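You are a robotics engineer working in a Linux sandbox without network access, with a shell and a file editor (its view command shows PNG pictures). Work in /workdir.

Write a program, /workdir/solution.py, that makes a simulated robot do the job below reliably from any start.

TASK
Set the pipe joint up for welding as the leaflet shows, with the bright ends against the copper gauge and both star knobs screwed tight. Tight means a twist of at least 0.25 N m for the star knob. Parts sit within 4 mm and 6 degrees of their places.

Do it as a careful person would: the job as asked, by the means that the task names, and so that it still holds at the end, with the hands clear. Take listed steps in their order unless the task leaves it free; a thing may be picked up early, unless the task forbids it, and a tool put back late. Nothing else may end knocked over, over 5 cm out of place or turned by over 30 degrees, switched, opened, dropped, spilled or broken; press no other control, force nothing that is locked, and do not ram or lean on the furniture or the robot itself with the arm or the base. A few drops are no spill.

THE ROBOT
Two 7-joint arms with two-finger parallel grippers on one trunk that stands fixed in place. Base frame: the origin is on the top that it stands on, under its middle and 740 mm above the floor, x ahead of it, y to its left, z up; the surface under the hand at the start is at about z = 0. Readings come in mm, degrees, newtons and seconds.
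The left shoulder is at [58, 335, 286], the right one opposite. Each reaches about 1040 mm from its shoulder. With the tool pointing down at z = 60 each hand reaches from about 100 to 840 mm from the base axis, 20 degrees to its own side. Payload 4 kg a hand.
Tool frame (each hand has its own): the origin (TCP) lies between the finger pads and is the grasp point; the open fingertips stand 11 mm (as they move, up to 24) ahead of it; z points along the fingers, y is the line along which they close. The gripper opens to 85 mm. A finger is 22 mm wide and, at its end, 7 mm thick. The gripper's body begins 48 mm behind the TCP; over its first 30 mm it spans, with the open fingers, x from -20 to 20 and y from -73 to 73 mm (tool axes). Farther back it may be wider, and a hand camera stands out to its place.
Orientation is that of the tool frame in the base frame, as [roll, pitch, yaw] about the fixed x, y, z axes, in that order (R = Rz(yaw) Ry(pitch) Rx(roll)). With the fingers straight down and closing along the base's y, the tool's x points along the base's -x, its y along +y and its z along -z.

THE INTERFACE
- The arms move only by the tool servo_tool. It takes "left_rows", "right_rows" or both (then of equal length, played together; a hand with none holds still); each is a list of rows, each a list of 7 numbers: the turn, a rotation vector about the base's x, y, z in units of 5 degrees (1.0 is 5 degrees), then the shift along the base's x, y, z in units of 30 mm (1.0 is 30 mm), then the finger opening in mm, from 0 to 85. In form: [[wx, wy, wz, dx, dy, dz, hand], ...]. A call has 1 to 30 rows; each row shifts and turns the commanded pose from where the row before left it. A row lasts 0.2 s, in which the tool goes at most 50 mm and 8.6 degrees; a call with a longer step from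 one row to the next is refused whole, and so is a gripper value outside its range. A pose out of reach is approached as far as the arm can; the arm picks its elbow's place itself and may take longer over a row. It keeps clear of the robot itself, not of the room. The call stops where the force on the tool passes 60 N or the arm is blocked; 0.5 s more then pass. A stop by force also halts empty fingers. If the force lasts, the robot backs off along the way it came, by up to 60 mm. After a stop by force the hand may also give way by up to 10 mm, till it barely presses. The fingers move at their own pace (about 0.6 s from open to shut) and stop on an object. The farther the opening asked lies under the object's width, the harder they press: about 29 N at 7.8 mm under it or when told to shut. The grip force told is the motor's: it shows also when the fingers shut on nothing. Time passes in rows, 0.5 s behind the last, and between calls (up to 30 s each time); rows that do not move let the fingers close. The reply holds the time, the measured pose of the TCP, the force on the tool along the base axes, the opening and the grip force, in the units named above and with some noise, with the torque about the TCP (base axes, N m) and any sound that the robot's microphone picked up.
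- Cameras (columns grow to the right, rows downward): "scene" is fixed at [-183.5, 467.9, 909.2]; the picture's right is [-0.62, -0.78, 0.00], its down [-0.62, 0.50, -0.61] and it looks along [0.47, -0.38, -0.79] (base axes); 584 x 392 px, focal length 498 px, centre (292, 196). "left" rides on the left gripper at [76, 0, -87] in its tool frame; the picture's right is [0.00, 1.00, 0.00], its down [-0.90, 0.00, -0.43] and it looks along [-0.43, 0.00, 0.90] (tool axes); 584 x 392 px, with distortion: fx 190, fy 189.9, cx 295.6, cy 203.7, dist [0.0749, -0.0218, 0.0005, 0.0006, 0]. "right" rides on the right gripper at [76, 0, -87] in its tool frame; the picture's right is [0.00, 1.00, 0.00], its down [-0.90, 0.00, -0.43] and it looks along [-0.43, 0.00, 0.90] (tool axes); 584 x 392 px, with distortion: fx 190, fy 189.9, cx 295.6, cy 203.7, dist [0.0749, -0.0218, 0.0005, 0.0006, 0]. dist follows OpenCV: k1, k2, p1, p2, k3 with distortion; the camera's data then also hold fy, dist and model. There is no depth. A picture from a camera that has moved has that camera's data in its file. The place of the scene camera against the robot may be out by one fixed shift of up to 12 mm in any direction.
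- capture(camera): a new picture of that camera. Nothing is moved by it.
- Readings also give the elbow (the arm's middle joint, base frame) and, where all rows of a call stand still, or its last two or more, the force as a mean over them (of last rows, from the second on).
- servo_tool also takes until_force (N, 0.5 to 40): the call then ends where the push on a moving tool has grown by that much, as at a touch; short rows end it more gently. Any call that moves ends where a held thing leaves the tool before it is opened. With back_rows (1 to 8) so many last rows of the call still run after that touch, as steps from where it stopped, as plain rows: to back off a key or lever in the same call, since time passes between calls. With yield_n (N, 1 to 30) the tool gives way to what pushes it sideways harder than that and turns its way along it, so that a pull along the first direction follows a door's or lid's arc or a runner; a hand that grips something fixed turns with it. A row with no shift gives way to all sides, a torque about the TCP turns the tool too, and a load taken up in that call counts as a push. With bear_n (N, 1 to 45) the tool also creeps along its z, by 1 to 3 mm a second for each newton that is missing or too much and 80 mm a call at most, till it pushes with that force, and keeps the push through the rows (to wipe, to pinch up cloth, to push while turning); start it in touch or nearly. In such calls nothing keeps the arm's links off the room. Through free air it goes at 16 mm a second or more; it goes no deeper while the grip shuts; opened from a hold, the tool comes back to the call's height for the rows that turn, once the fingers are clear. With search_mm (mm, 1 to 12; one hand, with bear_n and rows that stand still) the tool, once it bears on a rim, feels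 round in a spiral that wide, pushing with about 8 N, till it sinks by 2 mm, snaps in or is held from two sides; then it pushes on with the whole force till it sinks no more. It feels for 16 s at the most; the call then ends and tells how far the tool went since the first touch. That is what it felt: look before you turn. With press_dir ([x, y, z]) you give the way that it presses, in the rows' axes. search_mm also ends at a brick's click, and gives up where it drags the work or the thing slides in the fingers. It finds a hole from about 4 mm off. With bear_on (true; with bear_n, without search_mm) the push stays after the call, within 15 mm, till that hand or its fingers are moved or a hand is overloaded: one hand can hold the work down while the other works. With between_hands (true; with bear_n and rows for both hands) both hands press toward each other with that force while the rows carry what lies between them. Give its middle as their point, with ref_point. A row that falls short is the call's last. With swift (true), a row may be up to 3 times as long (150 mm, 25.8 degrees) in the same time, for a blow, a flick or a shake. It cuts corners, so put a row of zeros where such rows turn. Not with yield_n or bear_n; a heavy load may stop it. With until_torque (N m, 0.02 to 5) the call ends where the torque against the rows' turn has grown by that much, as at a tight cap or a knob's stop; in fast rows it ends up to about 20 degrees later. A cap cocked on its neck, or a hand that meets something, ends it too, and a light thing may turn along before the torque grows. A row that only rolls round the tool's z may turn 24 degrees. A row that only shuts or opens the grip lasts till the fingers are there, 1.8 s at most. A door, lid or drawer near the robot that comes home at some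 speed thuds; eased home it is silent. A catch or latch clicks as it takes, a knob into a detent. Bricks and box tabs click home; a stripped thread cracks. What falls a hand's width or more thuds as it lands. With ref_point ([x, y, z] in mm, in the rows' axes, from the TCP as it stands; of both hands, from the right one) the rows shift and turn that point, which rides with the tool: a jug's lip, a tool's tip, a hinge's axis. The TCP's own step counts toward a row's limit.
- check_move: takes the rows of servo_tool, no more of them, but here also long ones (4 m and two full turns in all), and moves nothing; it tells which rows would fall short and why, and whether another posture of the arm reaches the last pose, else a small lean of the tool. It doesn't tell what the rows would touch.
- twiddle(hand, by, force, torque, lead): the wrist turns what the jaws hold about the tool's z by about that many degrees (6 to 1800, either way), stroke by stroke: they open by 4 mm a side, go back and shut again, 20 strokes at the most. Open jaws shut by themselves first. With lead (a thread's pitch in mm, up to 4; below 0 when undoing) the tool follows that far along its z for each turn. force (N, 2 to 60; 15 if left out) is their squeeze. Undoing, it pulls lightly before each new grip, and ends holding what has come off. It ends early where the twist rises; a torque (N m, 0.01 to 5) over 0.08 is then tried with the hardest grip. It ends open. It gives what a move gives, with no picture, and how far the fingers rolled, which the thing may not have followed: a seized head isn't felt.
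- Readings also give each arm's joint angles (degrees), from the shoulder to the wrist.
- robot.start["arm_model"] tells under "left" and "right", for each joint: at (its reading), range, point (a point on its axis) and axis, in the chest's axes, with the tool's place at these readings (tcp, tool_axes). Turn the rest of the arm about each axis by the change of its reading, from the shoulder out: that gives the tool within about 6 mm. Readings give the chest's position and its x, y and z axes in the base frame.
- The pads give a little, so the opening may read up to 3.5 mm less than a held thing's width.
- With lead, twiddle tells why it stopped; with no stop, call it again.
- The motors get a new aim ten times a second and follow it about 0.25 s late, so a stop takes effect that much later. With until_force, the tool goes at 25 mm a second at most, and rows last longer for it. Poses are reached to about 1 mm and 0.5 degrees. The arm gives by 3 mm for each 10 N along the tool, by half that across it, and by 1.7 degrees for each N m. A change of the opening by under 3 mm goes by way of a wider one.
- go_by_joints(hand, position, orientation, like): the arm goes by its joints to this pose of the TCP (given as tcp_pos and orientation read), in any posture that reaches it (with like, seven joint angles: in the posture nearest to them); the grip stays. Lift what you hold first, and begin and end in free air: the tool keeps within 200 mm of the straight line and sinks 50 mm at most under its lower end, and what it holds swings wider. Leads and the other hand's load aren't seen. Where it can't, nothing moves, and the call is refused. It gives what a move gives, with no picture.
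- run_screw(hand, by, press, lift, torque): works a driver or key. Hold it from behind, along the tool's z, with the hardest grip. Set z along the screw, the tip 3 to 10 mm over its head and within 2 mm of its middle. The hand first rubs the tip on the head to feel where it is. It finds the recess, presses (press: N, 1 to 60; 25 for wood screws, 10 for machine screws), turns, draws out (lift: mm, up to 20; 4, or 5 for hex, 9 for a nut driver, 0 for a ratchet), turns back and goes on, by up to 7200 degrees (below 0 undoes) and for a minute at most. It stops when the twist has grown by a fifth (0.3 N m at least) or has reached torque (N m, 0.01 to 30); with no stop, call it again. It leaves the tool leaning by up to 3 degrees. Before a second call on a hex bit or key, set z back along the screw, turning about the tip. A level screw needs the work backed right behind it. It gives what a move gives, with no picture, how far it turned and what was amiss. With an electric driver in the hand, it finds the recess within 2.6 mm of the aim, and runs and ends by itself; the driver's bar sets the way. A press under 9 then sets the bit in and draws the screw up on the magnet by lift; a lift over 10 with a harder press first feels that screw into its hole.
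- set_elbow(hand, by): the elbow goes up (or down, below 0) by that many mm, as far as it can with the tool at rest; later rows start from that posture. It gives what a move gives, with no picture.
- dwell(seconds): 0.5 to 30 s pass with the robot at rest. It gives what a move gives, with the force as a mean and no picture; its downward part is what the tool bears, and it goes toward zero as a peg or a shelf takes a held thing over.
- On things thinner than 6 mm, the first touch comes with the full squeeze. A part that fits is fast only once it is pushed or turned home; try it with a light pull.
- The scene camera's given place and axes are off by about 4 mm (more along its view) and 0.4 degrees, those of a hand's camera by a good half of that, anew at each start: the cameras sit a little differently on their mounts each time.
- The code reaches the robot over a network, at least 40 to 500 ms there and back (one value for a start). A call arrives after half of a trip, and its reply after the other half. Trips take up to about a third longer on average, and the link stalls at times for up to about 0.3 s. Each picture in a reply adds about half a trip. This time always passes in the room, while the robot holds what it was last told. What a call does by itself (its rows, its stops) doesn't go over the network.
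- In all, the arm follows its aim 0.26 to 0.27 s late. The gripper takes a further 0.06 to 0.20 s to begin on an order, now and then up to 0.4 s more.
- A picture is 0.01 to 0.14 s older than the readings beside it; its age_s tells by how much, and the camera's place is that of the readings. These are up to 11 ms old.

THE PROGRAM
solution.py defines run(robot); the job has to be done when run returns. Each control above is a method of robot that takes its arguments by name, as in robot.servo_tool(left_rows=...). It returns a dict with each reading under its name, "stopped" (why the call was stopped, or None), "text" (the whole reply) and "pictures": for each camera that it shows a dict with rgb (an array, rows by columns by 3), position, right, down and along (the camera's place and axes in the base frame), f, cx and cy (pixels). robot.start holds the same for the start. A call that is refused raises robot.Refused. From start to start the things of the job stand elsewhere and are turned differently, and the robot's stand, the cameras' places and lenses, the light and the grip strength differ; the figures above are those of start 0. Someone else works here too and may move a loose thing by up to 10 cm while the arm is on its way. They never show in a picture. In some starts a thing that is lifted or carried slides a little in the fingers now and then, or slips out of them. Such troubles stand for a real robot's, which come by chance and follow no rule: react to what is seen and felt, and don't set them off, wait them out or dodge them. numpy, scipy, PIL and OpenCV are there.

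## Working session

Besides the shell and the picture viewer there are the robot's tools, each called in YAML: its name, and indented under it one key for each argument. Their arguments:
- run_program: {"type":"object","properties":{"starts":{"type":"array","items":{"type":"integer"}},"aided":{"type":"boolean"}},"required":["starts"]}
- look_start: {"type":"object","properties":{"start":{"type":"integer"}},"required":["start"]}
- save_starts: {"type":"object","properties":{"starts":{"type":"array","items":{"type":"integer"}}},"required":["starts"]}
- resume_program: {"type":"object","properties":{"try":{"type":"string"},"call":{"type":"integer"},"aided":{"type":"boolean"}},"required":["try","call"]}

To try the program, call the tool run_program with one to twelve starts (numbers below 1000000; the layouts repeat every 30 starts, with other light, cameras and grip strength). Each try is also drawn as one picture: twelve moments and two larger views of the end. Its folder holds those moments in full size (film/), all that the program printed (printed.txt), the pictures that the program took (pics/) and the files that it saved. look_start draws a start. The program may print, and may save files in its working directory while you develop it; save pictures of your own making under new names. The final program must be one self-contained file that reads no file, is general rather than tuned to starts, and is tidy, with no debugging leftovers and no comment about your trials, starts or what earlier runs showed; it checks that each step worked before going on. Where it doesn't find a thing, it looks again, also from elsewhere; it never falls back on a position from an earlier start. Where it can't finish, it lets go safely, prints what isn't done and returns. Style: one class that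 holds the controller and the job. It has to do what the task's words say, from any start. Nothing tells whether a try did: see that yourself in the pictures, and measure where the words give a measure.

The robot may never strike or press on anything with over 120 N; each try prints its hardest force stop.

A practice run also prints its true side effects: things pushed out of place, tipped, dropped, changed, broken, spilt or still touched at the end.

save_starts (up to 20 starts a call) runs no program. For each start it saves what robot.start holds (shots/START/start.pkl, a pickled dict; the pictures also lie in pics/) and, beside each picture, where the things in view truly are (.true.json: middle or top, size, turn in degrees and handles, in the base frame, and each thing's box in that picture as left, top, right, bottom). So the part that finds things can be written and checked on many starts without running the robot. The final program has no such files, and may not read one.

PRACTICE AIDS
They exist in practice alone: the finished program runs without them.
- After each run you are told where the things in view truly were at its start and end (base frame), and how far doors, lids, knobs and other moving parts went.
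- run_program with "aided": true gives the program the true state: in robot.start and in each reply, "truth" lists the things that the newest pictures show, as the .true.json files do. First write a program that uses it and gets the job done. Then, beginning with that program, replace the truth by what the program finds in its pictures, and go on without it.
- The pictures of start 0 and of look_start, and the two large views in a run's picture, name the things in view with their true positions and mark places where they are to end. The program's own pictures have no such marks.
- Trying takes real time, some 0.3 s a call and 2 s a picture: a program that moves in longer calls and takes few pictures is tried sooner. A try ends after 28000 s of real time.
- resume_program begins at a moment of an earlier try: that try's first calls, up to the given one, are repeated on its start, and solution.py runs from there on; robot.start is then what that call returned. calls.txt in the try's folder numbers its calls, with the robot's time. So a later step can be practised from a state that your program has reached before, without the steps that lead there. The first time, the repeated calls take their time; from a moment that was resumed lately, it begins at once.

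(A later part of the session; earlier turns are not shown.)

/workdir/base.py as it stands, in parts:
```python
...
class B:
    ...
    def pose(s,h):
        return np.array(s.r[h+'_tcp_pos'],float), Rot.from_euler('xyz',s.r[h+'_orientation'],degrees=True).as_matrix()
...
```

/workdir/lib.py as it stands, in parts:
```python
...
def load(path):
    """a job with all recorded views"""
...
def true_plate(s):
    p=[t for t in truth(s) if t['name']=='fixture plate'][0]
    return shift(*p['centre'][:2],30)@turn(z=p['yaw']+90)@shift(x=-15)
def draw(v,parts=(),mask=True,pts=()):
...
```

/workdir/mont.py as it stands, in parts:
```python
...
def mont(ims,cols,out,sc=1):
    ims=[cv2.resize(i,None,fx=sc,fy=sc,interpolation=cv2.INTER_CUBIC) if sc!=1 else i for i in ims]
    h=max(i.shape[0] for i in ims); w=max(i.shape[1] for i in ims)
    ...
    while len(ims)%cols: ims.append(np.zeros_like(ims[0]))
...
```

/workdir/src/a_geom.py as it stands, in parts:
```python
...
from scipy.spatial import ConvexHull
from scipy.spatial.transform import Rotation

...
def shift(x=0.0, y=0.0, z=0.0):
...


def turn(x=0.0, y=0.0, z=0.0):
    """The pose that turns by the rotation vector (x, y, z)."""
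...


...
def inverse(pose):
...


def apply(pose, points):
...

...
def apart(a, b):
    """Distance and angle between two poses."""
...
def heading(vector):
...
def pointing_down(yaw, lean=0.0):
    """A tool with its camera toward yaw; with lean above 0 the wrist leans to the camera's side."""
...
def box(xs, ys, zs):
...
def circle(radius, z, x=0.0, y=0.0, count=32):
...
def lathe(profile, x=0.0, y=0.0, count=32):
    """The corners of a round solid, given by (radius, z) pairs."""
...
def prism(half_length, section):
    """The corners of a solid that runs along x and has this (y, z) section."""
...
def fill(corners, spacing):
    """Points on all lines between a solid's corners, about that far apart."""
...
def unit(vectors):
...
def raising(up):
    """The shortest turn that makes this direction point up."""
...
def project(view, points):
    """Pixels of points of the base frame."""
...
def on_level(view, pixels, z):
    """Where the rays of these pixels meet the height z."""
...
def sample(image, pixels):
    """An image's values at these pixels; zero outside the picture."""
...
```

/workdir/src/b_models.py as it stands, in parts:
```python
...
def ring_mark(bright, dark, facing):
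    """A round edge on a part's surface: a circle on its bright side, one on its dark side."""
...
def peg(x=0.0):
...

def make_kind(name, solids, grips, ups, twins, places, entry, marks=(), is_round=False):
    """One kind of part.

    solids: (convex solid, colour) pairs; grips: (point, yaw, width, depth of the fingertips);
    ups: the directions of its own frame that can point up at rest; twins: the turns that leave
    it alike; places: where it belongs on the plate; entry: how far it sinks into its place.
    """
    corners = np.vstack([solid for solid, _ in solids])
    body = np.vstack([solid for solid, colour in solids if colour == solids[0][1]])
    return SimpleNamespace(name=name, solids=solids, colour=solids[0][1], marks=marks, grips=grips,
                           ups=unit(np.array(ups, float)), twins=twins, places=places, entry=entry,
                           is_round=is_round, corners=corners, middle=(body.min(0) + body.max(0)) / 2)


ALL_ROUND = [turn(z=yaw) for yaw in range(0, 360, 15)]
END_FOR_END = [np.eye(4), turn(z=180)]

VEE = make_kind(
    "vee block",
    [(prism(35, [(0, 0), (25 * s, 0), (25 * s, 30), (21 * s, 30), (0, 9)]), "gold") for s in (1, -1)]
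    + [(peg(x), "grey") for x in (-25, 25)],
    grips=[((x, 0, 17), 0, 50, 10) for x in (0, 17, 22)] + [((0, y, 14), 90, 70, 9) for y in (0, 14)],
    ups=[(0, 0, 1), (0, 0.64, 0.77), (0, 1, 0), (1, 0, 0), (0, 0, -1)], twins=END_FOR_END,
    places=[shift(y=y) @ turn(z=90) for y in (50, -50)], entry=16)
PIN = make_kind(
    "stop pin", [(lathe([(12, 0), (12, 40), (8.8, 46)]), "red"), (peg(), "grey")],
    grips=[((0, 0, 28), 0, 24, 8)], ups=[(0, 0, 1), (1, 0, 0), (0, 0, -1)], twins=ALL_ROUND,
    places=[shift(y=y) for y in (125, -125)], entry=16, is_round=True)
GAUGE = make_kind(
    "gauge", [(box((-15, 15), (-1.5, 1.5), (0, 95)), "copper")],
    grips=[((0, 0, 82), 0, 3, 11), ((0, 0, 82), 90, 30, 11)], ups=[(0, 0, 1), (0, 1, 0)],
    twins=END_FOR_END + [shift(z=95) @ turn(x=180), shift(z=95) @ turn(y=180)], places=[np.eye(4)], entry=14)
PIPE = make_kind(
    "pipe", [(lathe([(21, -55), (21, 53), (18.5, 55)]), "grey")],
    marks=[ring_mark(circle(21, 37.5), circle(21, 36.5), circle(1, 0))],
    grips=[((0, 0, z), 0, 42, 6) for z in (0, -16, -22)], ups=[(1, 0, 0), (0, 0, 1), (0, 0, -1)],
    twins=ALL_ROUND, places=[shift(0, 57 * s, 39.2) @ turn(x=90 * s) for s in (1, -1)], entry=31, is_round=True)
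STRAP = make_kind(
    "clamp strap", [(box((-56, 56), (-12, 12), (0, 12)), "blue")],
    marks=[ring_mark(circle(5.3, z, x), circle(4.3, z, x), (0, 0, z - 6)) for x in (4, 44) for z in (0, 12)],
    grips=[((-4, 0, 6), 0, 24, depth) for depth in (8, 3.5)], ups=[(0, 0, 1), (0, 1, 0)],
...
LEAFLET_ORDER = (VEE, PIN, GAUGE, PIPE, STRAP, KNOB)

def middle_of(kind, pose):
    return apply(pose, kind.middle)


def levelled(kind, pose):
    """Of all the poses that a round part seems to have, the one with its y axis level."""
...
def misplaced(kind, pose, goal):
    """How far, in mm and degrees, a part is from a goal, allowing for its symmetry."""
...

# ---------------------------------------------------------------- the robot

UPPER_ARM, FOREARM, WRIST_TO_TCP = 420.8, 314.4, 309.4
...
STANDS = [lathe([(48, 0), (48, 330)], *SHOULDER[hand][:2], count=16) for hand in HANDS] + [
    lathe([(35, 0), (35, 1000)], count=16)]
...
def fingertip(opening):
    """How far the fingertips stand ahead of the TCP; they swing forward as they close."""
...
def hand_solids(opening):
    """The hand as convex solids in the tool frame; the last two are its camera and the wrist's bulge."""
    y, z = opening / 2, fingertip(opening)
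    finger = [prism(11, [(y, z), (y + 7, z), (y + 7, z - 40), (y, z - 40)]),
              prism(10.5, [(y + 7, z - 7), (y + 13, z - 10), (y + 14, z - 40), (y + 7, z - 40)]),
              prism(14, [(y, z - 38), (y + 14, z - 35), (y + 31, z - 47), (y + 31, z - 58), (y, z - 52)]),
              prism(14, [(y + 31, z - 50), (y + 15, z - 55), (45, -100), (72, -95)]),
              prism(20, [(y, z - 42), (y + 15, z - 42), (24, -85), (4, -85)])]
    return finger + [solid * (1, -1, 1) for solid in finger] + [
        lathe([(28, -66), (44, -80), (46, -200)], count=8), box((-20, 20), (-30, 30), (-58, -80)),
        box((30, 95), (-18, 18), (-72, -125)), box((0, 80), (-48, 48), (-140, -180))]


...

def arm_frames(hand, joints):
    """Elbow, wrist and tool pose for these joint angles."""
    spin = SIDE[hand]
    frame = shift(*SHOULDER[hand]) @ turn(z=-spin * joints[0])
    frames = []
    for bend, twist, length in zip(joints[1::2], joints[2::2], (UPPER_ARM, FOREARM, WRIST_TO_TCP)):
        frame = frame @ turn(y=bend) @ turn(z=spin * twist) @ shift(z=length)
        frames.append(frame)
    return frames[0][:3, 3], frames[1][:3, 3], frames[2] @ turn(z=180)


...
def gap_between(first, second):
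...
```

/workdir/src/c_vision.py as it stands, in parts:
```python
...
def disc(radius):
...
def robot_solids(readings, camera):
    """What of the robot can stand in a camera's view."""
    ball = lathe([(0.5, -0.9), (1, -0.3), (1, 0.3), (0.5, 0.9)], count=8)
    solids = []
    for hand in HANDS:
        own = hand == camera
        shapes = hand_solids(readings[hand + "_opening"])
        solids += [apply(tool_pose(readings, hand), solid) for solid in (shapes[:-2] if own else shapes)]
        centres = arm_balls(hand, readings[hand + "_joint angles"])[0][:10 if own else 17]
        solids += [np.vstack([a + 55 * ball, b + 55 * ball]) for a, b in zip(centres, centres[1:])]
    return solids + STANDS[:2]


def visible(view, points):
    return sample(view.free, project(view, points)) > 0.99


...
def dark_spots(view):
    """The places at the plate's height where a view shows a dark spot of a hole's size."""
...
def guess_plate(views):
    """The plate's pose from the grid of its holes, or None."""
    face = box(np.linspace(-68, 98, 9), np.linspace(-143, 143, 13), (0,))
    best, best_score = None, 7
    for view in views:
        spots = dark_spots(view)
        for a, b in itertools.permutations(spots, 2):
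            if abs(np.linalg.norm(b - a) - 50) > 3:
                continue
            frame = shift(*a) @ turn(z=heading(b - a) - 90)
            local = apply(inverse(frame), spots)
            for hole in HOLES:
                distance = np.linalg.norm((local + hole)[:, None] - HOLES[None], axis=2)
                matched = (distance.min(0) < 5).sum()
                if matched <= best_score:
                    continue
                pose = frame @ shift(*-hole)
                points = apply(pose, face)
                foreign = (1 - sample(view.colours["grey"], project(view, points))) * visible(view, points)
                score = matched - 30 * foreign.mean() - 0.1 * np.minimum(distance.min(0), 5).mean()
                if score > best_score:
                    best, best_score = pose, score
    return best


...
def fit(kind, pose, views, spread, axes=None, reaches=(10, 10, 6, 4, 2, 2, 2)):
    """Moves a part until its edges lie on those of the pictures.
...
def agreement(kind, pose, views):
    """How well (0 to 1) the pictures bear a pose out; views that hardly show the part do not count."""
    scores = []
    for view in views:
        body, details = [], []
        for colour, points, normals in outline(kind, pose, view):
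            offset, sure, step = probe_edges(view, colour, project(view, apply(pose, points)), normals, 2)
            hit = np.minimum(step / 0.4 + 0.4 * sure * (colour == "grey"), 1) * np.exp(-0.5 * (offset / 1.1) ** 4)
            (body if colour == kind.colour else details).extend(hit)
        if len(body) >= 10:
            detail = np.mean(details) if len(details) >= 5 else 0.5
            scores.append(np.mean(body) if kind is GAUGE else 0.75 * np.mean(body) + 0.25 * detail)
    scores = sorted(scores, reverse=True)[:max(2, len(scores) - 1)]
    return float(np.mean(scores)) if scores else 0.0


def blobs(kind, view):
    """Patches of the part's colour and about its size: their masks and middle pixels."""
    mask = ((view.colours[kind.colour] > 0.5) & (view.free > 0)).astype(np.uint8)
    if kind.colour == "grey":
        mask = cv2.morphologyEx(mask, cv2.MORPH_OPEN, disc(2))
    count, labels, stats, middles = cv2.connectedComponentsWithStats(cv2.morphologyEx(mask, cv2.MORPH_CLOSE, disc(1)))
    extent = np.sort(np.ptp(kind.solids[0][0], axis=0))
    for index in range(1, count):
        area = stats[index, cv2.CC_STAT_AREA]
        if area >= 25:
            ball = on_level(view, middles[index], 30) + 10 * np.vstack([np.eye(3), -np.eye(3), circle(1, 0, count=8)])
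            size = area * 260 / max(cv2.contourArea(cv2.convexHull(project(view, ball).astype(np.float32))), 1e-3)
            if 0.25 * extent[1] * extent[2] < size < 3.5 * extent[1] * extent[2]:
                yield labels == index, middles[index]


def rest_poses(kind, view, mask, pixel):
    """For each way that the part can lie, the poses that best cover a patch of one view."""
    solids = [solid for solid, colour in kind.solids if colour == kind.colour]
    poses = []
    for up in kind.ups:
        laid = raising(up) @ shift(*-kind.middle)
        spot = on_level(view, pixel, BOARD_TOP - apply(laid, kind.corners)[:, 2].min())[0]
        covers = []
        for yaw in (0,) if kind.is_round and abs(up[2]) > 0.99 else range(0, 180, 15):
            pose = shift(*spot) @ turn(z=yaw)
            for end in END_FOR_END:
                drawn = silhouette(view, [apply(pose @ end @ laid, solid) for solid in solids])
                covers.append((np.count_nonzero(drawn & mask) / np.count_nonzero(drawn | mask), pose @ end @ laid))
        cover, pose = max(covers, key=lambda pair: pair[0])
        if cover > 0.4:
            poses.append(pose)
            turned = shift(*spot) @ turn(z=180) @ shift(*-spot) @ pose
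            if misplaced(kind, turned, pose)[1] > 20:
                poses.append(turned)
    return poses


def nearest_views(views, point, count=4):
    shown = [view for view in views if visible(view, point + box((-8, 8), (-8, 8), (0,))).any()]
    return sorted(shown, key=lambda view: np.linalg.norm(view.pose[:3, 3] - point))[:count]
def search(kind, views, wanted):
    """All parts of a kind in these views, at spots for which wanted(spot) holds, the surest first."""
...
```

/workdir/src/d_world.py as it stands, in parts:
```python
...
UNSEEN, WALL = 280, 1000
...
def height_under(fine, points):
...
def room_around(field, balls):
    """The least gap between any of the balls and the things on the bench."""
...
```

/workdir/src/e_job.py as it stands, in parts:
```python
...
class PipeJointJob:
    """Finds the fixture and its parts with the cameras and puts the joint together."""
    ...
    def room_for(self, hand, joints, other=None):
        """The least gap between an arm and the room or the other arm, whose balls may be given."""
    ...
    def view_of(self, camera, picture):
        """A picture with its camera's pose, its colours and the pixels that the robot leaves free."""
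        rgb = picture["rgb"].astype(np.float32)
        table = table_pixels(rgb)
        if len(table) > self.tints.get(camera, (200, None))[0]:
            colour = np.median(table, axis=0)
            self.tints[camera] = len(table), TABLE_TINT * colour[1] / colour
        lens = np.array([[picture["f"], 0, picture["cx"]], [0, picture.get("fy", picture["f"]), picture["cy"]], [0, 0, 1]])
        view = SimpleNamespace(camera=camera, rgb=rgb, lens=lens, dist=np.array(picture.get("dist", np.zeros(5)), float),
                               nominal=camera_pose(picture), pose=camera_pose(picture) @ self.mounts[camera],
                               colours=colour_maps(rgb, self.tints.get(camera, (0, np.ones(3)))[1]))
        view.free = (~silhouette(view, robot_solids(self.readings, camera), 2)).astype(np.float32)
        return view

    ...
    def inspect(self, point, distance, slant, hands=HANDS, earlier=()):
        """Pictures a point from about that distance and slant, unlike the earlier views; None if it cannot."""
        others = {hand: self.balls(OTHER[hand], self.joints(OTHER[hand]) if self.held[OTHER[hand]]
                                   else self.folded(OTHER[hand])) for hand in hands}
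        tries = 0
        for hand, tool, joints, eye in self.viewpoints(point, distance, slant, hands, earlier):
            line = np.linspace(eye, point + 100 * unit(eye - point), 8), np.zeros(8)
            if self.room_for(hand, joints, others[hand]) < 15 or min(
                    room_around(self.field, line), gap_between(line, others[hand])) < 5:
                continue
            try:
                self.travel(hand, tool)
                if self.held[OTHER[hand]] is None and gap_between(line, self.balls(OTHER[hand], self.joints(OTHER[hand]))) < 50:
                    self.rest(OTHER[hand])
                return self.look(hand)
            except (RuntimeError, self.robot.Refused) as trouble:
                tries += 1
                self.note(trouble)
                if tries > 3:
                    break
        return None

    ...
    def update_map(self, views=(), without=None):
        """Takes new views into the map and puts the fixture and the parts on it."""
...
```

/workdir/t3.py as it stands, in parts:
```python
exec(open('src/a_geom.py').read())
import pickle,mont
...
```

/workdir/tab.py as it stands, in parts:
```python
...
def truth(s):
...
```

View /workdir/v/m.png

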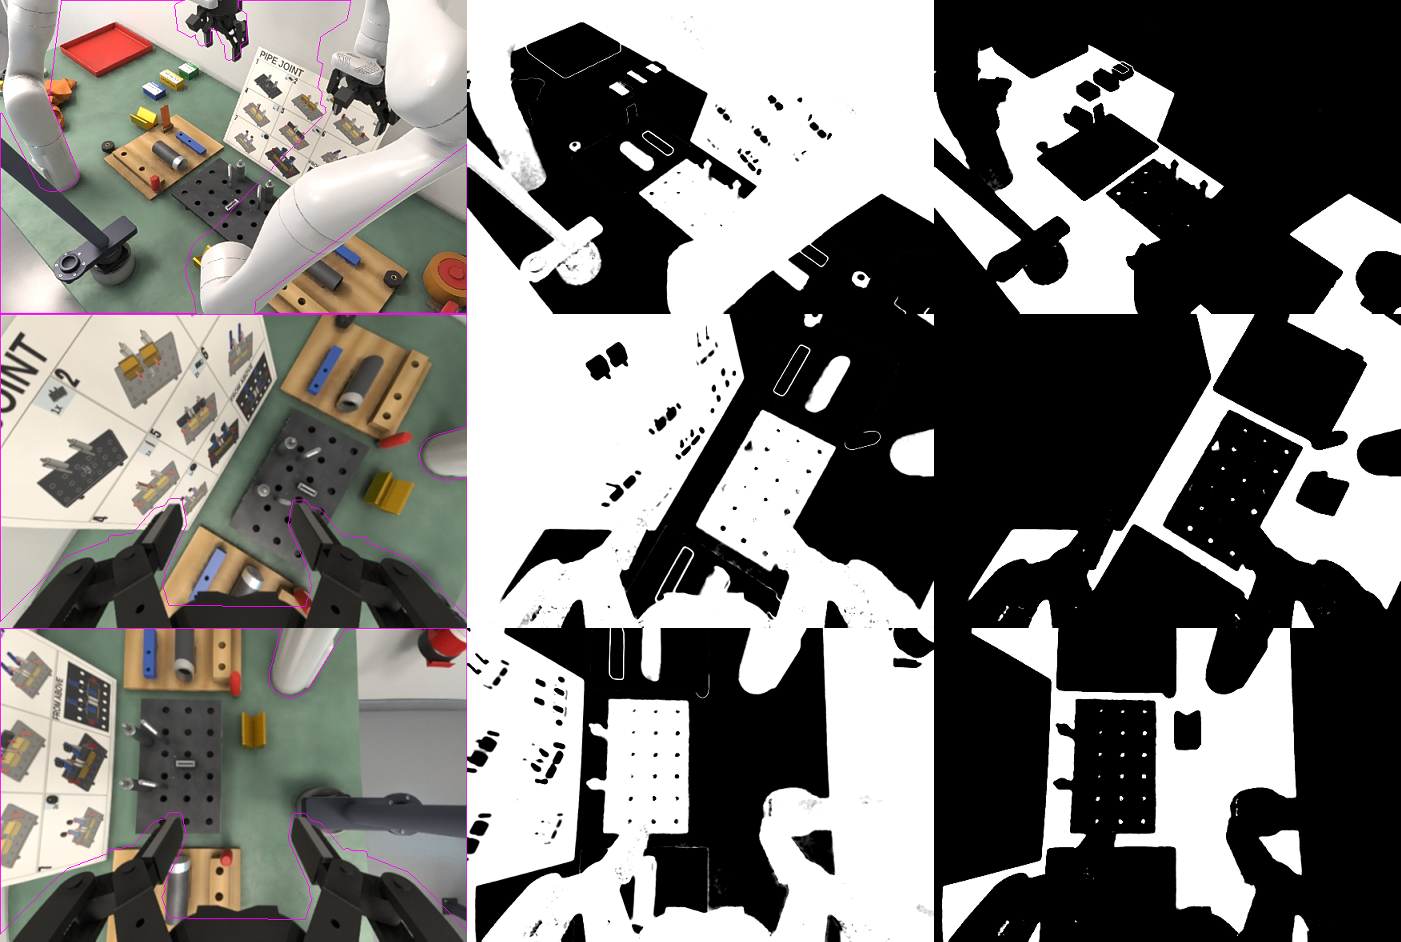

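```bash
cd /workdir && cat > t6.py <<'E'
from lib import *
R=pickle.load(open('runs/008_start14/record.pkl','rb'))['record']
start=dict(R[0][2]); start['pictures']={c:p for c,p,_ in R[:3]}
j=PipeJointJob(SimpleNamespace(start=start)); print(j.tints)
j.readings=R[3][2]; v=j.view_of(*R[3][:2])
for v in j.views+[v]:
    g=guess_plate([v]); print(v.camera,len(dark_spots(v)),None if g is None else (g[:3,3],heading(g[:2,0])))
print(dark_spots(v))
face = box(np.linspace(-68, 98, 9), np.linspace(-143, 143, 13), (0,))
for P in (g,g@turn(z=180)):
    pts=apply(P,face); print(((1 - sample(v.colours["grey"], project(v, pts))) * visible(v, pts)).reshape(9,13).round(1))
E
python3 t6.py
```

```text
{'scene': (54363, array([0.95, 1.  , 1.01])), 'right': (34561, array([1.  , 1.  , 0.99])), 'left': (54951, array([0.96, 1.  , 1.02]))}
scene 14 (array([ 297.08, -118.87,   30.  ]), np.float64(-2.2025981617658057))
right 22 (array([ 300., -101.,   30.]), np.float64(-180.0))
left 26 (array([ 300., -101.,   30.]), np.float64(-180.0))
left 23 (array([300., -99.,  30.]), np.float64(0.0))
[[ 246. -226.   30.]
 [ 246. -174.   30.]
 [ 246. -126.   30.]
 [ 246.   28.   30.]
 [ 298. -224.   30.]
 [ 298.   26.   30.]
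 [ 300. -174.   30.]
 [ 300. -124.   30.]
 [ 300.  -24.   30.]
 [ 308. -314.   30.]
 [ 350. -224.   30.]
 [ 350. -174.   30.]
 [ 350. -124.   30.]
 [ 350.  -74.   30.]
 [ 350.  -24.   30.]
 [ 350.   26.   30.]
 [ 538.  -18.   30.]
 [ 648. -230.   30.]
 [ 948.  -62.   30.]
 [ 948.  -28.   30.]
 [ 948.    4.   30.]
 [ 948.   24.   30.]
 [ 948.   64.   30.]]
[[0.  0.  0.  0.  0.  0.  0.  0.  0.  0.  0.  0.  0. ]
 [0.  0.1 0.  0.8 0.  0.5 0.  0.  0.  0.  0.  0.  0. ]
 [0.  0.  0.  0.  0.  0.  0.  0.  0.  0.  0.  0.  0. ]
 [0.  0.  0.  0.  0.  0.2 0.  0.  0.  0.  0.  0.  0. ]
 [0.  0.  0.  0.  0.  0.  0.  0.  0.  0.  0.  0.  0. ]
 [0.  0.  0.  0.  0.  0.  0.  0.  0.  0.  0.  0.  0. ]
 [0.  0.  0.  0.  0.  0.  0.  0.  0.  0.  0.  0.  0. ]
 [0.  0.  0.  0.  0.  0.  0.  0.  0.  0.  0.  0.  0. ]
 [0.  0.  0.  0.  0.  0.  0.  0.  0.  0.  0.  0.  0. ]]
[[0.  0.  0.  0.  0.  0.  0.  0.  0.  0.  0.  0.  0. ]
 [0.  0.  0.  0.4 0.  0.  0.  0.4 0.  0.4 0.  0.  0. ]
 [0.  0.  0.  0.  0.  0.  0.  0.  0.  0.  0.  0.  0. ]
 [0.  0.  0.  0.  0.  0.  0.  0.  0.  0.  0.  0.  0. ]
 [0.  0.  0.  0.  0.  0.  0.  0.  0.  0.  0.  0.  0. ]
 [0.  0.  0.  0.  0.  0.  0.  0.  0.  0.  0.  0.  0. ]
 [0.  0.  0.  0.  0.  0.  0.  0.  0.  0.  0.  0.  0. ]
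 [0.9 0.  0.  0.  0.  1.  1.  1.  1.  1.  1.  1.  1. ]
 [0.  0.  0.  0.  0.  1.  1.  1.  1.  1.  1.  1.  1. ]]
```

```bash
cd /workdir && python3 - <<'E'
s=open('src/b_models.py').read()
s=s.replace("box((-20, 20), (-30, 30), (-58, -80))","box((-20, 20), (-32, 32), (-50, -80))")
open('src/b_models.py','w').write(s)
s=open('src/c_vision.py').read()
s=s.replace("return solids + STANDS[:2]","return solids + STANDS")
s=s.replace("""                if matched <= best_score:
                    continue
""","""                if matched < 8 or matched + 10 <= best_score:
                    continue
""")
s=s.replace("""                foreign = (1 - sample(view.colours["grey"], project(view, points))) * visible(view, points)
                score = matched - 30 * foreign.mean() - 0.1 * np.minimum(distance.min(0), 5).mean()
""","""                grey = (2 * sample(view.colours["grey"], project(view, points)) - 1) * visible(view, points)
                score = matched + 10 * grey.mean() - 0.1 * np.minimum(distance.min(0), 5).mean()
""")
s=s.replace("best, best_score = None, 7","best, best_score = None, 12")
open('src/c_vision.py','w').write(s)
s=open('src/e_job.py').read()
s=s.replace("""            line = np.linspace(eye, point + 100 * unit(eye - point), 8), np.zeros(8)
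            if self.room_for(hand, joints, others[hand]) < 15 or min(
                    room_around(self.field, line), gap_between(line, others[hand])) < 5:
                continue
""","""            line = np.linspace(eye, point + 100 * unit(eye - point), 12), np.zeros(12)
            hidden = (height_under(self.fine, line[0]) > np.maximum(line[0][:, 2], UNSEEN)).any()
            if hidden or gap_between(line, others[hand]) < 5 or self.room_for(hand, joints, others[hand]) < 15:
                continue
""")
open('src/e_job.py','w').write(s)
E
cat > t4.py <<'E'
from lib import *
for s in range(30):
    d=pickle.load(open(f'shots/{s}/start.pkl','rb')); j=PipeJointJob(SimpleNamespace(start=d)); T=true_plate(s)
    print(s,[None if P is None else tuple(int(x) for x in apart(P,T)) for P in [guess_plate([v]) for v in j.views]+[guess_plate(j.views)]],end=' | ')
E
python3 t4.py
cat > t7.py <<'E'
from lib import *
import sys
NAMES={'vee block':'gold vee block','stop pin':'red stop pin','gauge':'copper gap gauge','pipe':'steel pipe end','clamp strap':'blue clamp strap','star knob':'star knob'}
def centre(k,pose):
    c=k.corners; return apply(pose,(c.min(0)+c.max(0))/2)
def compare(p,T):
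    t=min((t for t in T if t['name']==NAMES[p.kind.name]),key=lambda t:np.linalg.norm(centre(p.kind,p.pose)-t['centre']))
    return f"score {p.score:.2f} tries {getattr(p,'tries',0)} err {centre(p.kind,p.pose)-t['centre']} tilt {np.degrees(np.arccos(np.clip(p.pose[2,2],-1,1))):.0f}/{t['tilt']} yaw {heading(p.pose[:2,2 if p.kind is PIPE else 0]):.0f}/{t['yaw']:.0f} at {centre(p.kind,p.pose).round()}"
if __name__=='__main__':
  for path in sys.argv[1:]:
    s=int(path.split('start')[1]); j=load(path); T=truth(s%30)
    V=[v for v in j.views[3:]]
    j.heights[:]=UNSEEN; j.update_map(V)
    low=cv2.erode(j.fine,np.ones((81,81)))
    for k in LEAFLET_ORDER:
        t=time.time(); F=search(k,V,lambda spot:height_under(low,spot)<=30 and height_under(j.fine,spot)<=UNSEEN)
        print(s,k.name,round(time.time()-t,1))
        for p in F[:4]: print('    ',compare(p,T))
E
python3 t7.py runs/008_start0 runs/008_start9
```

```text
0 [(12, 2), (3, 0), (8, 0), (3, 0)] | 1 [(13, 0), (3, 0), (1, 0), (3, 0)] | 2 [None, (3, 0), (3, 0), (3, 0)] | 3 [(16, 0), (3, 0), (1, 0), (3, 0)] | 4 [(18, 0), (1, 0), (5, 0), (18, 0)] | 5 [(5, 0), (2, 0), (3, 0), (3, 0)] | 6 [(110, 89), (6, 0), (1, 0), (6, 0)] | 7 [None, (4, 0), None, (4, 0)] | 8 [(3, 0), (7, 0), (2, 0), (7, 0)] | 9 [(5, 0), (3, 0), (3, 0), (3, 0)] | 10 [None, (4, 0), (4, 0), (4, 0)] | 11 [(2, 0), (4, 0), None, (2, 0)] | 12 [(6, 0), (2, 0), (4, 0), (6, 0)] | 13 [(9, 0), (2, 0), (2, 0), (9, 0)] | 14 [(94, 89), (2, 0), (1, 0), (2, 0)] | 15 [None, (3, 0), (4, 0), (4, 0)] | 16 [(9, 0), (1, 0), (5, 0), (9, 0)] | 17 [(10, 0), (3, 0), (6, 0), (10, 0)] | 18 [(1, 0), (2, 0), (1, 0), (2, 0)] | 19 [(13, 0), (1, 0), (6, 0), (1, 0)] | 20 [(102, 89), (1, 0), (1, 0), (1, 0)] | 21 [(96, 89), (2, 0), (5, 0), (2, 0)] | 22 [(13, 0), (3, 0), (3, 0), (3,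 0)] | 23 [(88, 89), (2, 0), (4, 0), (2, 0)] | 24 [None, (1, 0), (3, 0), (1, 0)] | 25 [(102, 92), (3, 0), (5, 0), (3, 0)] | 26 [(12, 0), (6, 0), (3, 0), (12, 0)] | 27 [(7, 0), (5, 0), (5, 0), (7, 0)] | 28 [(7, 0), (1, 0), (11, 0), (1, 0)] | 29 [(9, 0), (4, 0), (4, 0), (4, 0)] | 0 vee block 4.3
     score 0.79 tries 2 err [-0.59 -0.98  0.35] tilt 0/0 yaw 65/65 at [190. 185.  23.]
     score 0.77 tries 2 err [-0.05  0.11  1.16] tilt 1/0 yaw 91/-89 at [ 272. -200.   35.]
     score 0.26 tries 1 err [420.23 406.27  -3.3 ] tilt 178/0 yaw 151/65 at [611. 592.  20.]
     score 0.16 tries 1 err [403.87 377.38   8.22] tilt 178/0 yaw 38/65 at [595. 563.  31.]
0 stop pin 1.5
     score 0.84 tries 2 err [-0.61 -1.96  0.49] tilt 90/90 yaw 67/156 at [289. 479.  12.]
     score 0.75 tries 2 err [-0.9   0.13  1.39] tilt 1/0 yaw -65/-95 at [ 415. -332.   41.]
     score 0.42 tries 1 err [  57.74 -132.77   -6.71] tilt 174/0 yaw -23/-95 at [ 474. -465.   33.]
     score 0.36 tries 1 err [179.25 346.77   0.98] tilt 86/90 yaw 168/156 at [469. 828.  13.]
0 gauge 0.3
     score 0.75 tries 3 err [-1.06 -0.49 -0.52] tilt 3/0 yaw -176/-89 at [433. 414.  56.]
     score 0.35 tries 1 err [-149.7   409.16  -39.72] tilt 96/0 yaw 32/-89 at [284. 823.  17.]
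     score 0.35 tries 1 err [-203.27  306.61  -32.02] tilt 81/0 yaw 168/-89 at [231. 721.  25.]
0 pipe 2.8
     score 0.97 tries 2 err [-1.06 -0.61  0.35] tilt 90/90 yaw -88/1 at [355. 301.  30.]
     score 0.91 tries 4 err [-0.14 -0.16 -0.14] tilt 90/90 yaw 91/-179 at [ 356. -204.   30.]
     score 0.52 tries 1 err [-422.62  157.65  -14.99] tilt 91/90 yaw 91/1 at [-67. 460.  15.]
     score 0.34 tries 3 err [-24.48 124.77  -3.05] tilt 92/90 yaw -179/-179 at [332. -79.  27.]
0 clamp strap 3.8
     score 0.98 tries 3 err [-0.66 -0.09  0.21] tilt 2/0 yaw 91/1 at [ 436. -203.   25.]
     score 0.92 tries 5 err [-0.3  -0.28 -0.4 ] tilt 2/0 yaw 91/1 at [436. 304.  25.]
     score 0.60 tries 1 err [-1.18 47.72 -0.12] tilt 1/0 yaw -89/1 at [ 436. -155.   25.]
     score 0.26 tries 1 err [ 94.59 250.01  -0.09] tilt 8/0 yaw 60/1 at [531. 554.  25.]
0 star knob 12.0
     score 0.83 tries 2 err [-0.54 -0.73  1.35] tilt 4/10 yaw 61/-98 at [ 225. -366.   13.]
     score 0.79 tries 2 err [-0.11 -1.2   0.81] tilt 35/35 yaw -88/154 at [377. 462.  16.]
     score 0.53 tries 2 err [304.42 125.19  21.59] tilt 35/35 yaw 177/154 at [681. 588.  37.]
     score 0.46 tries 1 err [-163.49  376.8    23.94] tilt 89/10 yaw -2/-98 at [63. 12. 36.]
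9 vee block 6.3
     score 0.82 tries 2 err [-0.78  0.63 -0.31] tilt 1/0 yaw -5/175 at [ 114. -214.   23.]
     score 0.73 tries 4 err [-0.35  1.01 -0.13] tilt 1/0 yaw 60/60 at [ 356. -440.   23.]
     score 0.26 tries 1 err [114.36 502.51  -3.73] tilt 38/0 yaw -39/175 at [229. 288.  19.]
     score 0.25 tries 1 err [135.92 454.61  19.36] tilt 88/0 yaw -163/175 at [251. 240.  42.]
9 stop pin 1.3
     score 0.83 tries 2 err [-1.11  0.64 -0.21] tilt 1/0 yaw 122/77 at [178.  12.  40.]
     score 0.83 tries 2 err [-0.16  0.18 -0.64] tilt 1/0 yaw -70/-133 at [ 447. -462.   30.]
     score 0.41 tries 1 err [-209.94  342.36  -17.83] tilt 90/0 yaw 46/77 at [-31. 353.  22.]
     score 0.40 tries 1 err [-102.4   450.42  -18.36] tilt 90/0 yaw 106/77 at [ 77. 461.  22.]
9 gauge 0.2
     score 0.37 tries 1 err [-5.94 14.03  9.58] tilt 14/0 yaw 46/-45 at [220.  56.  67.]
     score 0.34 tries 1 err [-457.43   74.94  -56.66] tilt 90/0 yaw 59/-45 at [-231.  117.    0.]
     score 0.26 tries 1 err [-366.95   42.47  -41.48] tilt 85/0 yaw 69/-45 at [-141.   84.   16.]
     score 0.21 tries 1 err [-369.11  134.98    2.66] tilt 5/0 yaw 41/-45 at [-143.  177.   60.]
9 pipe 3.1
     score 0.96 tries 4 err [ 0.11  0.83 -0.28] tilt 90/90 yaw 134/-136 at [ 616. -457.   30.]
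     score 0.94 tries 3 err [-0.63  0.34  0.11] tilt 90/90 yaw -45/45 at [246. -92.  30.]
     score 0.64 tries 1 err [ 68.92 201.8  -13.19] tilt 90/90 yaw -45/-136 at [ 685. -256.   17.]
     score 0.56 tries 1 err [394.73 167.43 -16.08] tilt 89/90 yaw -46/-136 at [1011. -291.   14.]
9 clamp strap 2.3
     score 0.97 tries 2 err [-0.2   1.5  -1.06] tilt 2/0 yaw 134/44 at [ 674. -401.   24.]
     score 0.97 tries 4 err [-0.5   0.81 -0.53] tilt 1/0 yaw 135/45 at [303. -34.  24.]
     score 0.48 tries 1 err [-114.61  271.83   -3.54] tilt 104/0 yaw -53/45 at [189. 237.  21.]
9 star knob 8.5
     score 0.84 tries 1 err [-499.39  198.99   15.9 ] tilt 1/0 yaw -2/86 at [-357.  257.   27.]
     score 0.83 tries 2 err [ 0.08  0.96 -0.45] tilt 2/0 yaw -123/-163 at [ 484. -683.   11.]
     score 0.78 tries 2 err [-0.68 -0.69  5.84] tilt 1/0 yaw -171/86 at [141.  57.  17.]
     score 0.56 tries 1 err [-166.42  -80.33    8.31] tilt 179/0 yaw 131/86 at [-24. -22.  19.]
```

```bash
cd /workdir && python3 - <<'E'
s=open('src/b_models.py').read()
a=s.index('def make_kind'); b=s.index('def middle_of')
s=s[:a]+'''def make_kind(name, solids, grips, ups, twins, places, entry, marks=(), is_round=False):
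    """One kind of part.

    solids: (convex solid, colour) pairs; grips: (frame whose y axis joins the pads, width, depth of the
    fingertips); ups: the directions of its own frame that can point up at rest, the handiest first; twins:
    the turns that leave it alike; places: where it belongs on the plate; entry: how far it sinks into its place.
    """
    body = [solid for solid, colour in solids if colour == solids[0][1]]
    filling = np.vstack([fill(solid[::1 + 3 * is_round], 9) for solid in body])
    return SimpleNamespace(name=name, solids=solids, colour=solids[0][1], marks=marks, grips=grips,
                           ups=unit(np.array(ups, float)), twins=twins, places=places, entry=entry,
                           is_round=is_round, corners=np.vstack([solid for solid, _ in solids]),
                           filling=filling, middle=(filling.min(0) + filling.max(0)) / 2)


ALL_ROUND = [turn(z=yaw) for yaw in range(0, 360, 15)]
END_FOR_END = [np.eye(4), turn(z=180)]

VEE = make_kind(
    "vee block",
    [(prism(35, [(0, 0), (25 * s, 0), (25 * s, 30), (21 * s, 30), (0, 9)]), "gold") for s in (1, -1)]
    + [(peg(x), "grey") for x in (-25, 25)],
    grips=[(shift(x, 0, 17), 50, 10) for x in (0, 9, 17, 23)] + [(shift(0, 14, 14) @ turn(z=90), 70, 9)],
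    ups=[(0, 0, 1), (0, 1, 0), (0, 0.64, 0.77), (1, 0, 0), (0, 0, -1)], twins=END_FOR_END,
    places=[shift(y=y) @ turn(z=90) for y in (50, -50)], entry=16)
PIN = make_kind(
    "stop pin", [(lathe([(12, 0), (12, 40), (8.8, 46)]), "red"), (peg(), "grey")],
    grips=[(shift(z=26), 24, 8)], ups=[(0, 0, 1), (1, 0, 0), (0, 0, -1)], twins=ALL_ROUND,
    places=[shift(y=y) for y in (125, -125)], entry=16, is_round=True)
GAUGE = make_kind(
    "gauge", [(box((-15, 15), (-1.5, 1.5), (0, 95)), "copper")],
    grips=[(shift(z=82), 3, 11), (shift(z=82) @ turn(z=90), 30, 11)], ups=[(0, 1, 0), (0, 0, 1)],
    twins=END_FOR_END + [shift(z=95) @ turn(x=180), shift(z=95) @ turn(y=180)], places=[np.eye(4)], entry=14)
PIPE = make_kind(
    "pipe", [(lathe([(21, -55), (21, 53), (18.5, 55)]), "grey")],
    marks=[ring_mark(circle(21, 37.5), circle(21, 36.5), circle(1, 0))],
    grips=[(shift(z=z), 42, 7) for z in (0, -8, -15, -22)], ups=[(1, 0, 0), (0, 0, 1), (0, 0, -1)],
    twins=ALL_ROUND, places=[shift(0, 56.5 * s, 39.2) @ turn(x=90 * s) for s in (1, -1)], entry=31, is_round=True)
STRAP = make_kind(
    "clamp strap", [(box((-56, 56), (-12, 12), (0, 12)), "blue")],
    marks=[ring_mark(circle(5.3, z, x), circle(4.3, z, x), (0, 0, z - 6)) for x in (4, 44) for z in (0, 12)],
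    grips=[(shift(-4, 0, 6), 24, 8), (shift(-4, 0, 6) @ turn(x=90), 12, 8)], ups=[(0, 0, 1), (0, 1, 0)],
    twins=[np.eye(4), shift(z=12) @ turn(x=180)], places=[shift(41, y, 60.3) for y in (50, -50)], entry=30)
KNOB = make_kind(
    "star knob", [(lathe([(17.5, 6), (18.7, 8), (18.7, 20), (17.5, 22)]), "grey"), (lathe([(9, 0), (9, 6)]), "grey")],
    marks=[ring_mark(circle(a, 22), circle(b, 22), (0, 0, 1)) for a, b in ((4.4, 3.4), (5.4, 6.4))],
    grips=[(shift(z=14), 38, 8)], ups=[(0, 0, 1), (1, 0, 0), (0.57, 0, 0.82), (0, 0, -1)], twins=ALL_ROUND,
    places=[shift(45, y, 80.5) for y in (50, -50)], entry=9, is_round=True)
LEAFLET_ORDER = (VEE, PIN, GAUGE, PIPE, STRAP, KNOB)


'''+s[b:]
s=s.replace('''# ---------------------------------------------------------------- the robot
''','''def overlap(first, second):
    """Whether two parts would fill the same space."""
    return cdist(*(apply(part.pose, part.kind.filling) for part in (first, second))).min() < 6


# ---------------------------------------------------------------- the robot
''')
s=s.replace('''def arm_frames(''','''def holds(kind):
    """The ways to hold a part: (cost, the part's pose in the tool frame, width between the pads)."""
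    for (frame, width, depth), lean, flip, less in itertools.product(
            kind.grips, range(-180, 180, 15), (0, 180), (0, 4, 8)):
        tool = frame @ turn(y=lean) @ pointing_down(flip) @ shift(z=depth - less - fingertip(width))
        lever = np.linalg.norm(np.cross(frame[:3, 3] - kind.middle, kind.places[0][2, :3]))
        yield (lever / 18) ** 2 + (less / 4) ** 2 + (frame is not kind.grips[0][0] and width != kind.grips[0][1]), inverse(tool), width


def arm_frames(''')
open('src/b_models.py','w').write(s)

s=open('src/a_geom.py').read()
s=s.replace("from scipy.spatial.transform","from scipy.spatial.distance import cdist\nfrom scipy.spatial.transform")
open('src/a_geom.py','w').write(s)

s=open('src/c_vision.py').read()
s=s.replace('''def visible(view, points):
    return sample(view.free, project(view, points)) > 0.99
''','''def screened(views, solids):
    """The views, with these convex solids known to hide what lies behind them."""
    screens = [ConvexHull(solid).equations for solid in solids]
    return [SimpleNamespace(**{**vars(view), "screens": screens}) for view in views]


def visible(view, points):
    clear = sample(view.free, project(view, points)) > 0.99
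    for planes in view.screens:
        start, end = (ends @ planes[:, :3].T + planes[:, 3] + 0.3 for ends in (points, view.pose[:3, 3]))
        crossing = start / np.where(start == end, 1e-9, start - end)
        clear &= np.where(start >= end, crossing, 0).max(1).clip(0) >= np.where(start < end, crossing, 1).min(1)
    return clear
''')
a=s.index('def blobs'); 
s=s[:a]+'''def blobs(kind, view):
    """The middle pixels of patches that have the part's colour and about its size."""
    mask = ((view.colours[kind.colour] > 0.5) & (view.free > 0)).astype(np.uint8)
    if kind.colour == "grey":
        mask = cv2.morphologyEx(mask, cv2.MORPH_OPEN, disc(2))
    _, _, stats, middles = cv2.connectedComponentsWithStats(cv2.morphologyEx(mask, cv2.MORPH_CLOSE, disc(1)))
    face = np.sort(np.ptp(kind.filling, axis=0))[1:].prod()
    for area, pixel in zip(stats[1:, cv2.CC_STAT_AREA], middles[1:]):
        if area >= 25:
            ball = on_level(view, pixel, 30) + 10 * np.vstack([np.eye(3), -np.eye(3), circle(1, 0, count=8)])
            size = area * 260 / max(cv2.contourArea(cv2.convexHull(project(view, ball).astype(np.float32))), 1e-3)
            if 0.2 * face < size < 3.5 * face:
                yield pixel


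def rest_poses(kind, views, pixel):
    """The ways to lie behind a pixel of the first view that best agree with the part's colour in all views."""
    points, best = kind.filling[::len(kind.filling) // 70 + 1], []
    for up in kind.ups:
        laid = raising(up) @ shift(*-kind.middle)
        yaws = (0,) if kind.is_round and abs(up[2]) > 0.99 else range(0, 360, 12)
        spots = [on_level(views[0], pixel, floor - apply(laid, kind.corners)[:, 2].min())[0] for floor in range(0, 70, 10)]
        poses = np.array([shift(*spot) @ turn(z=yaw) @ laid for spot in spots for yaw in yaws])
        cloud = points @ poses[:, :3, :3].transpose(0, 2, 1) + poses[:, None, :3, 3]
        match = sum(((sample(view.colours[kind.colour], pixels) - 0.7) * sample(view.free, pixels)).mean(1)
                    for view in views for pixels in [project(view, cloud)])
        best.append((match.max(), poses[match.argmax()]))
    for match, pose in best:
        if match > max(-0.1, max(match for match, _ in best) - 0.3):
            yield pose
            turned = shift(*middle_of(kind, pose)) @ turn(z=180) @ shift(*-middle_of(kind, pose)) @ pose
            if misplaced(kind, turned, pose)[1] > 20:
                yield turned


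def nearest_views(views, point, count=4):
    shown = [view for view in views if visible(view, point + box((-8, 8), (-8, 8), (0,))).any()]
    return sorted(shown, key=lambda view: np.linalg.norm(view.pose[:3, 3] - point))[:count]


def search(kind, views, wanted):
    """All parts of a kind in these views, at spots for which wanted(spot) holds, the surest first."""
    found = []
    for view in views:
        for pixel in blobs(kind, view):
            spot = on_level(view, pixel, 30)[0]
            if not wanted(spot) or sum(part.score > 0.7 and np.linalg.norm(
                    project(view, middle_of(kind, part.pose)) - pixel) < 12 for part in found) > 1:
                continue
            others = [view] + [other for other in nearest_views(views, spot) if other is not view][:3]
            fits = [fit(kind, pose, others, (15, 15, 15, 4, 4, 15)) for pose in rest_poses(kind, others, pixel)]
            parts = [SimpleNamespace(kind=kind, pose=levelled(kind, pose), score=agreement(
                kind, pose, nearest_views(views, middle_of(kind, pose))))
                for pose in fits if -8 < apply(pose, kind.corners)[:, 2].min() < 115]
            found += sorted(parts, key=lambda part: -part.score)[:1]
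    found.sort(key=lambda part: -part.score)
    return [part for rank, part in enumerate(found) if not any(overlap(part, better) for better in found[:rank])]
'''
s=s.replace('''    scores = sorted(scores, reverse=True)[:max(2, len(scores) - 1)]
    return float(np.mean(scores)) if scores else 0.0
''','''    return float(np.mean((sorted(scores, reverse=True) + [0.3, 0.3])[:max(2, len(scores) - 1)]))
''')
open('src/c_vision.py','w').write(s)
s=open('src/e_job.py').read()
s=s.replace("view = SimpleNamespace(camera=camera, rgb=rgb,","view = SimpleNamespace(camera=camera, rgb=rgb, screens=(),")
open('src/e_job.py','w').write(s)
E
sed -i 's/for p in F\[:4\]/for p in F[:len(k.places)+1]/' t7.py; python3 t7.py runs/008_start0 runs/008_start9 | cut -c1-130
```

```text
0 vee block 3.8
     score 0.79 tries 0 err [-0.58 -0.98  0.36] tilt 0/0 yaw -115/65 at [190. 185.  23.]
     score 0.77 tries 0 err [-0.06  0.18  1.15] tilt 1/0 yaw 91/-89 at [ 272. -200.   35.]
0 stop pin 1.3
     score 0.84 tries 0 err [-0.64 -1.85  0.46] tilt 90/90 yaw 67/156 at [289. 479.  12.]
     score 0.75 tries 0 err [-0.94  0.19  1.43] tilt 1/0 yaw -60/-95 at [ 415. -332.   41.]
     score 0.52 tries 0 err [  37.74 -134.35   -2.  ] tilt 91/0 yaw -1/-95 at [ 454. -466.   38.]
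0 gauge 0.3
     score 0.43 tries 0 err [-107.65  396.85  -39.  ] tilt 82/0 yaw 122/-89 at [326. 811.  18.]
     score 0.34 tries 0 err [-206.1   291.99  -33.83] tilt 82/0 yaw 168/-89 at [228. 706.  23.]
0 pipe 2.0
     score 0.97 tries 0 err [-1.06 -0.61  0.36] tilt 90/90 yaw -88/1 at [355. 301.  30.]
     score 0.91 tries 0 err [-0.14 -0.1  -0.18] tilt 90/90 yaw 91/-179 at [ 356. -204.   30.]
     score 0.53 tries 0 err [-423.93  158.59  -16.19] tilt 91/90 yaw 90/1 at [-68. 461.  14.]
0 clamp strap 3.1
     score 0.98 tries 0 err [-0.79 -0.11  0.13] tilt 3/0 yaw 91/1 at [ 436. -203.   25.]
     score 0.91 tries 0 err [-0.36 -0.29 -0.25] tilt 2/0 yaw 91/1 at [436. 304.  25.]
0 star knob 14.2
     score 0.83 tries 0 err [-0.56 -0.75  1.29] tilt 4/10 yaw 61/-98 at [ 225. -366.   13.]
     score 0.79 tries 0 err [-0.18 -1.13  0.8 ] tilt 35/35 yaw -88/154 at [377. 462.  16.]
     score 0.52 tries 0 err [303.24 123.59  22.89] tilt 36/35 yaw 178/154 at [680. 587.  38.]
9 vee block 6.1
     score 0.82 tries 0 err [-0.78  0.62 -0.3 ] tilt 1/0 yaw -5/175 at [ 114. -214.   23.]
     score 0.73 tries 0 err [-0.47  0.98 -0.21] tilt 1/0 yaw 60/60 at [ 356. -440.   23.]
9 stop pin 0.8
     score 0.83 tries 0 err [-1.05  0.68 -0.22] tilt 1/0 yaw 112/77 at [178.  12.  40.]
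     score 0.83 tries 0 err [-0.18  0.16 -0.61] tilt 1/0 yaw -62/-133 at [ 447. -462.   30.]
     score 0.48 tries 0 err [-213.77  349.69  -26.69] tilt 89/0 yaw 46/77 at [-35. 361.  13.]
9 gauge 0.1
     score 0.28 tries 0 err [-378.61  173.72  -15.2 ] tilt 93/0 yaw 138/-45 at [-153.  216.   42.]
9 pipe 2.5
     score 0.95 tries 0 err [ 0.05  0.74 -0.53] tilt 89/90 yaw 134/-136 at [ 616. -457.   29.]
     score 0.94 tries 0 err [-0.62  0.37  0.11] tilt 90/90 yaw -45/45 at [246. -92.  30.]
     score 0.55 tries 0 err [397.73 164.11 -15.87] tilt 90/90 yaw -45/-136 at [1014. -294.   14.]
9 clamp strap 2.3
     score 0.96 tries 0 err [-0.12  1.43 -0.97] tilt 1/0 yaw 135/44 at [ 674. -401.   24.]
     score 0.66 tries 0 err [-1.39 -0.01  2.04] tilt 113/0 yaw 135/45 at [303. -35.  27.]
9 star knob 10.6
     score 0.79 tries 0 err [-0.41 -0.18 -0.36] tilt 12/0 yaw -121/-163 at [ 484. -684.   11.]
     score 0.57 tries 0 err [  9.84 187.43   5.02] tilt 90/0 yaw -114/86 at [152. 245.  16.]
     score 0.49 tries 0 err [ 96.3  261.17  17.98] tilt 92/0 yaw -41/-163 at [ 580. -423.   29.]
```

```bash
cd /workdir && cat > t8.py <<'E'
from t7 import *
rows=[]
for s,name,col in ((0,'gauge','copper'),(9,'gauge','copper'),(9,'star knob','grey')):
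    j=load(f'runs/008_start{s}'); t=[t for t in truth(s) if t['name']==NAMES[name]][0]; c=np.array(t['centre'])
    V=nearest_views(j.views[3:],c,6); r1=[];r2=[]
    for v in V:
        u=project(v,c); crop=lambda im:cv2.resize(cv2.getRectSubPix(im,(64,64),tuple(map(float,u))),None,fx=3,fy=3,interpolation=cv2.INTER_NEAREST)
        r1.append(crop(draw(v))); r2.append(crop(cv2.cvtColor((v.colours[col]*255).astype(np.uint8),cv2.COLOR_GRAY2BGR)))
        p=v.rgb[int(u[1]),int(u[0])]; l=np.log(p*j.tints[v.camera][1]+5); print(s,name,p,l[0]-l[1],l[1]-l[2])
    while len(r1)<6: r1.append(r1[0]*0); r2.append(r1[0]*0)
    rows+=r1+r2
mont.mont(rows,6,'v/m.png')
E
python3 t8.py
```

```text
0 gauge [166.  87.  50.] 0.6113262799784671 0.5592073446264938
0 gauge [132.  69.  38.] 0.612273343980644 0.5584902954136886
0 gauge [155. 103.  63.] 0.38938022947650275 0.47901093510120596
0 gauge [127.  69.  35.] 0.5750995765071032 0.6306555608623658
0 gauge [126.  62.  32.] 0.6668685460465005 0.6090640633494036
0 gauge [129.  70.  39.] 0.5767122923480557 0.5489708920256811
9 gauge [108.  80.  55.] 0.26781379414565887 0.3714900297238728
9 gauge [125.  64.  31.] 0.6164018479857942 0.6723504468125161
9 gauge [162. 107.  65.] 0.38231664984410596 0.4934916105529492
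9 star knob [193. 187. 159.] 0.01350963659780735 0.1821653189997141
9 star knob [96. 84. 52.] 0.1096552512452611 0.4686562227989013
9 star knob [111.  37.  29.] 0.9989773701876685 0.2328632540021931
```

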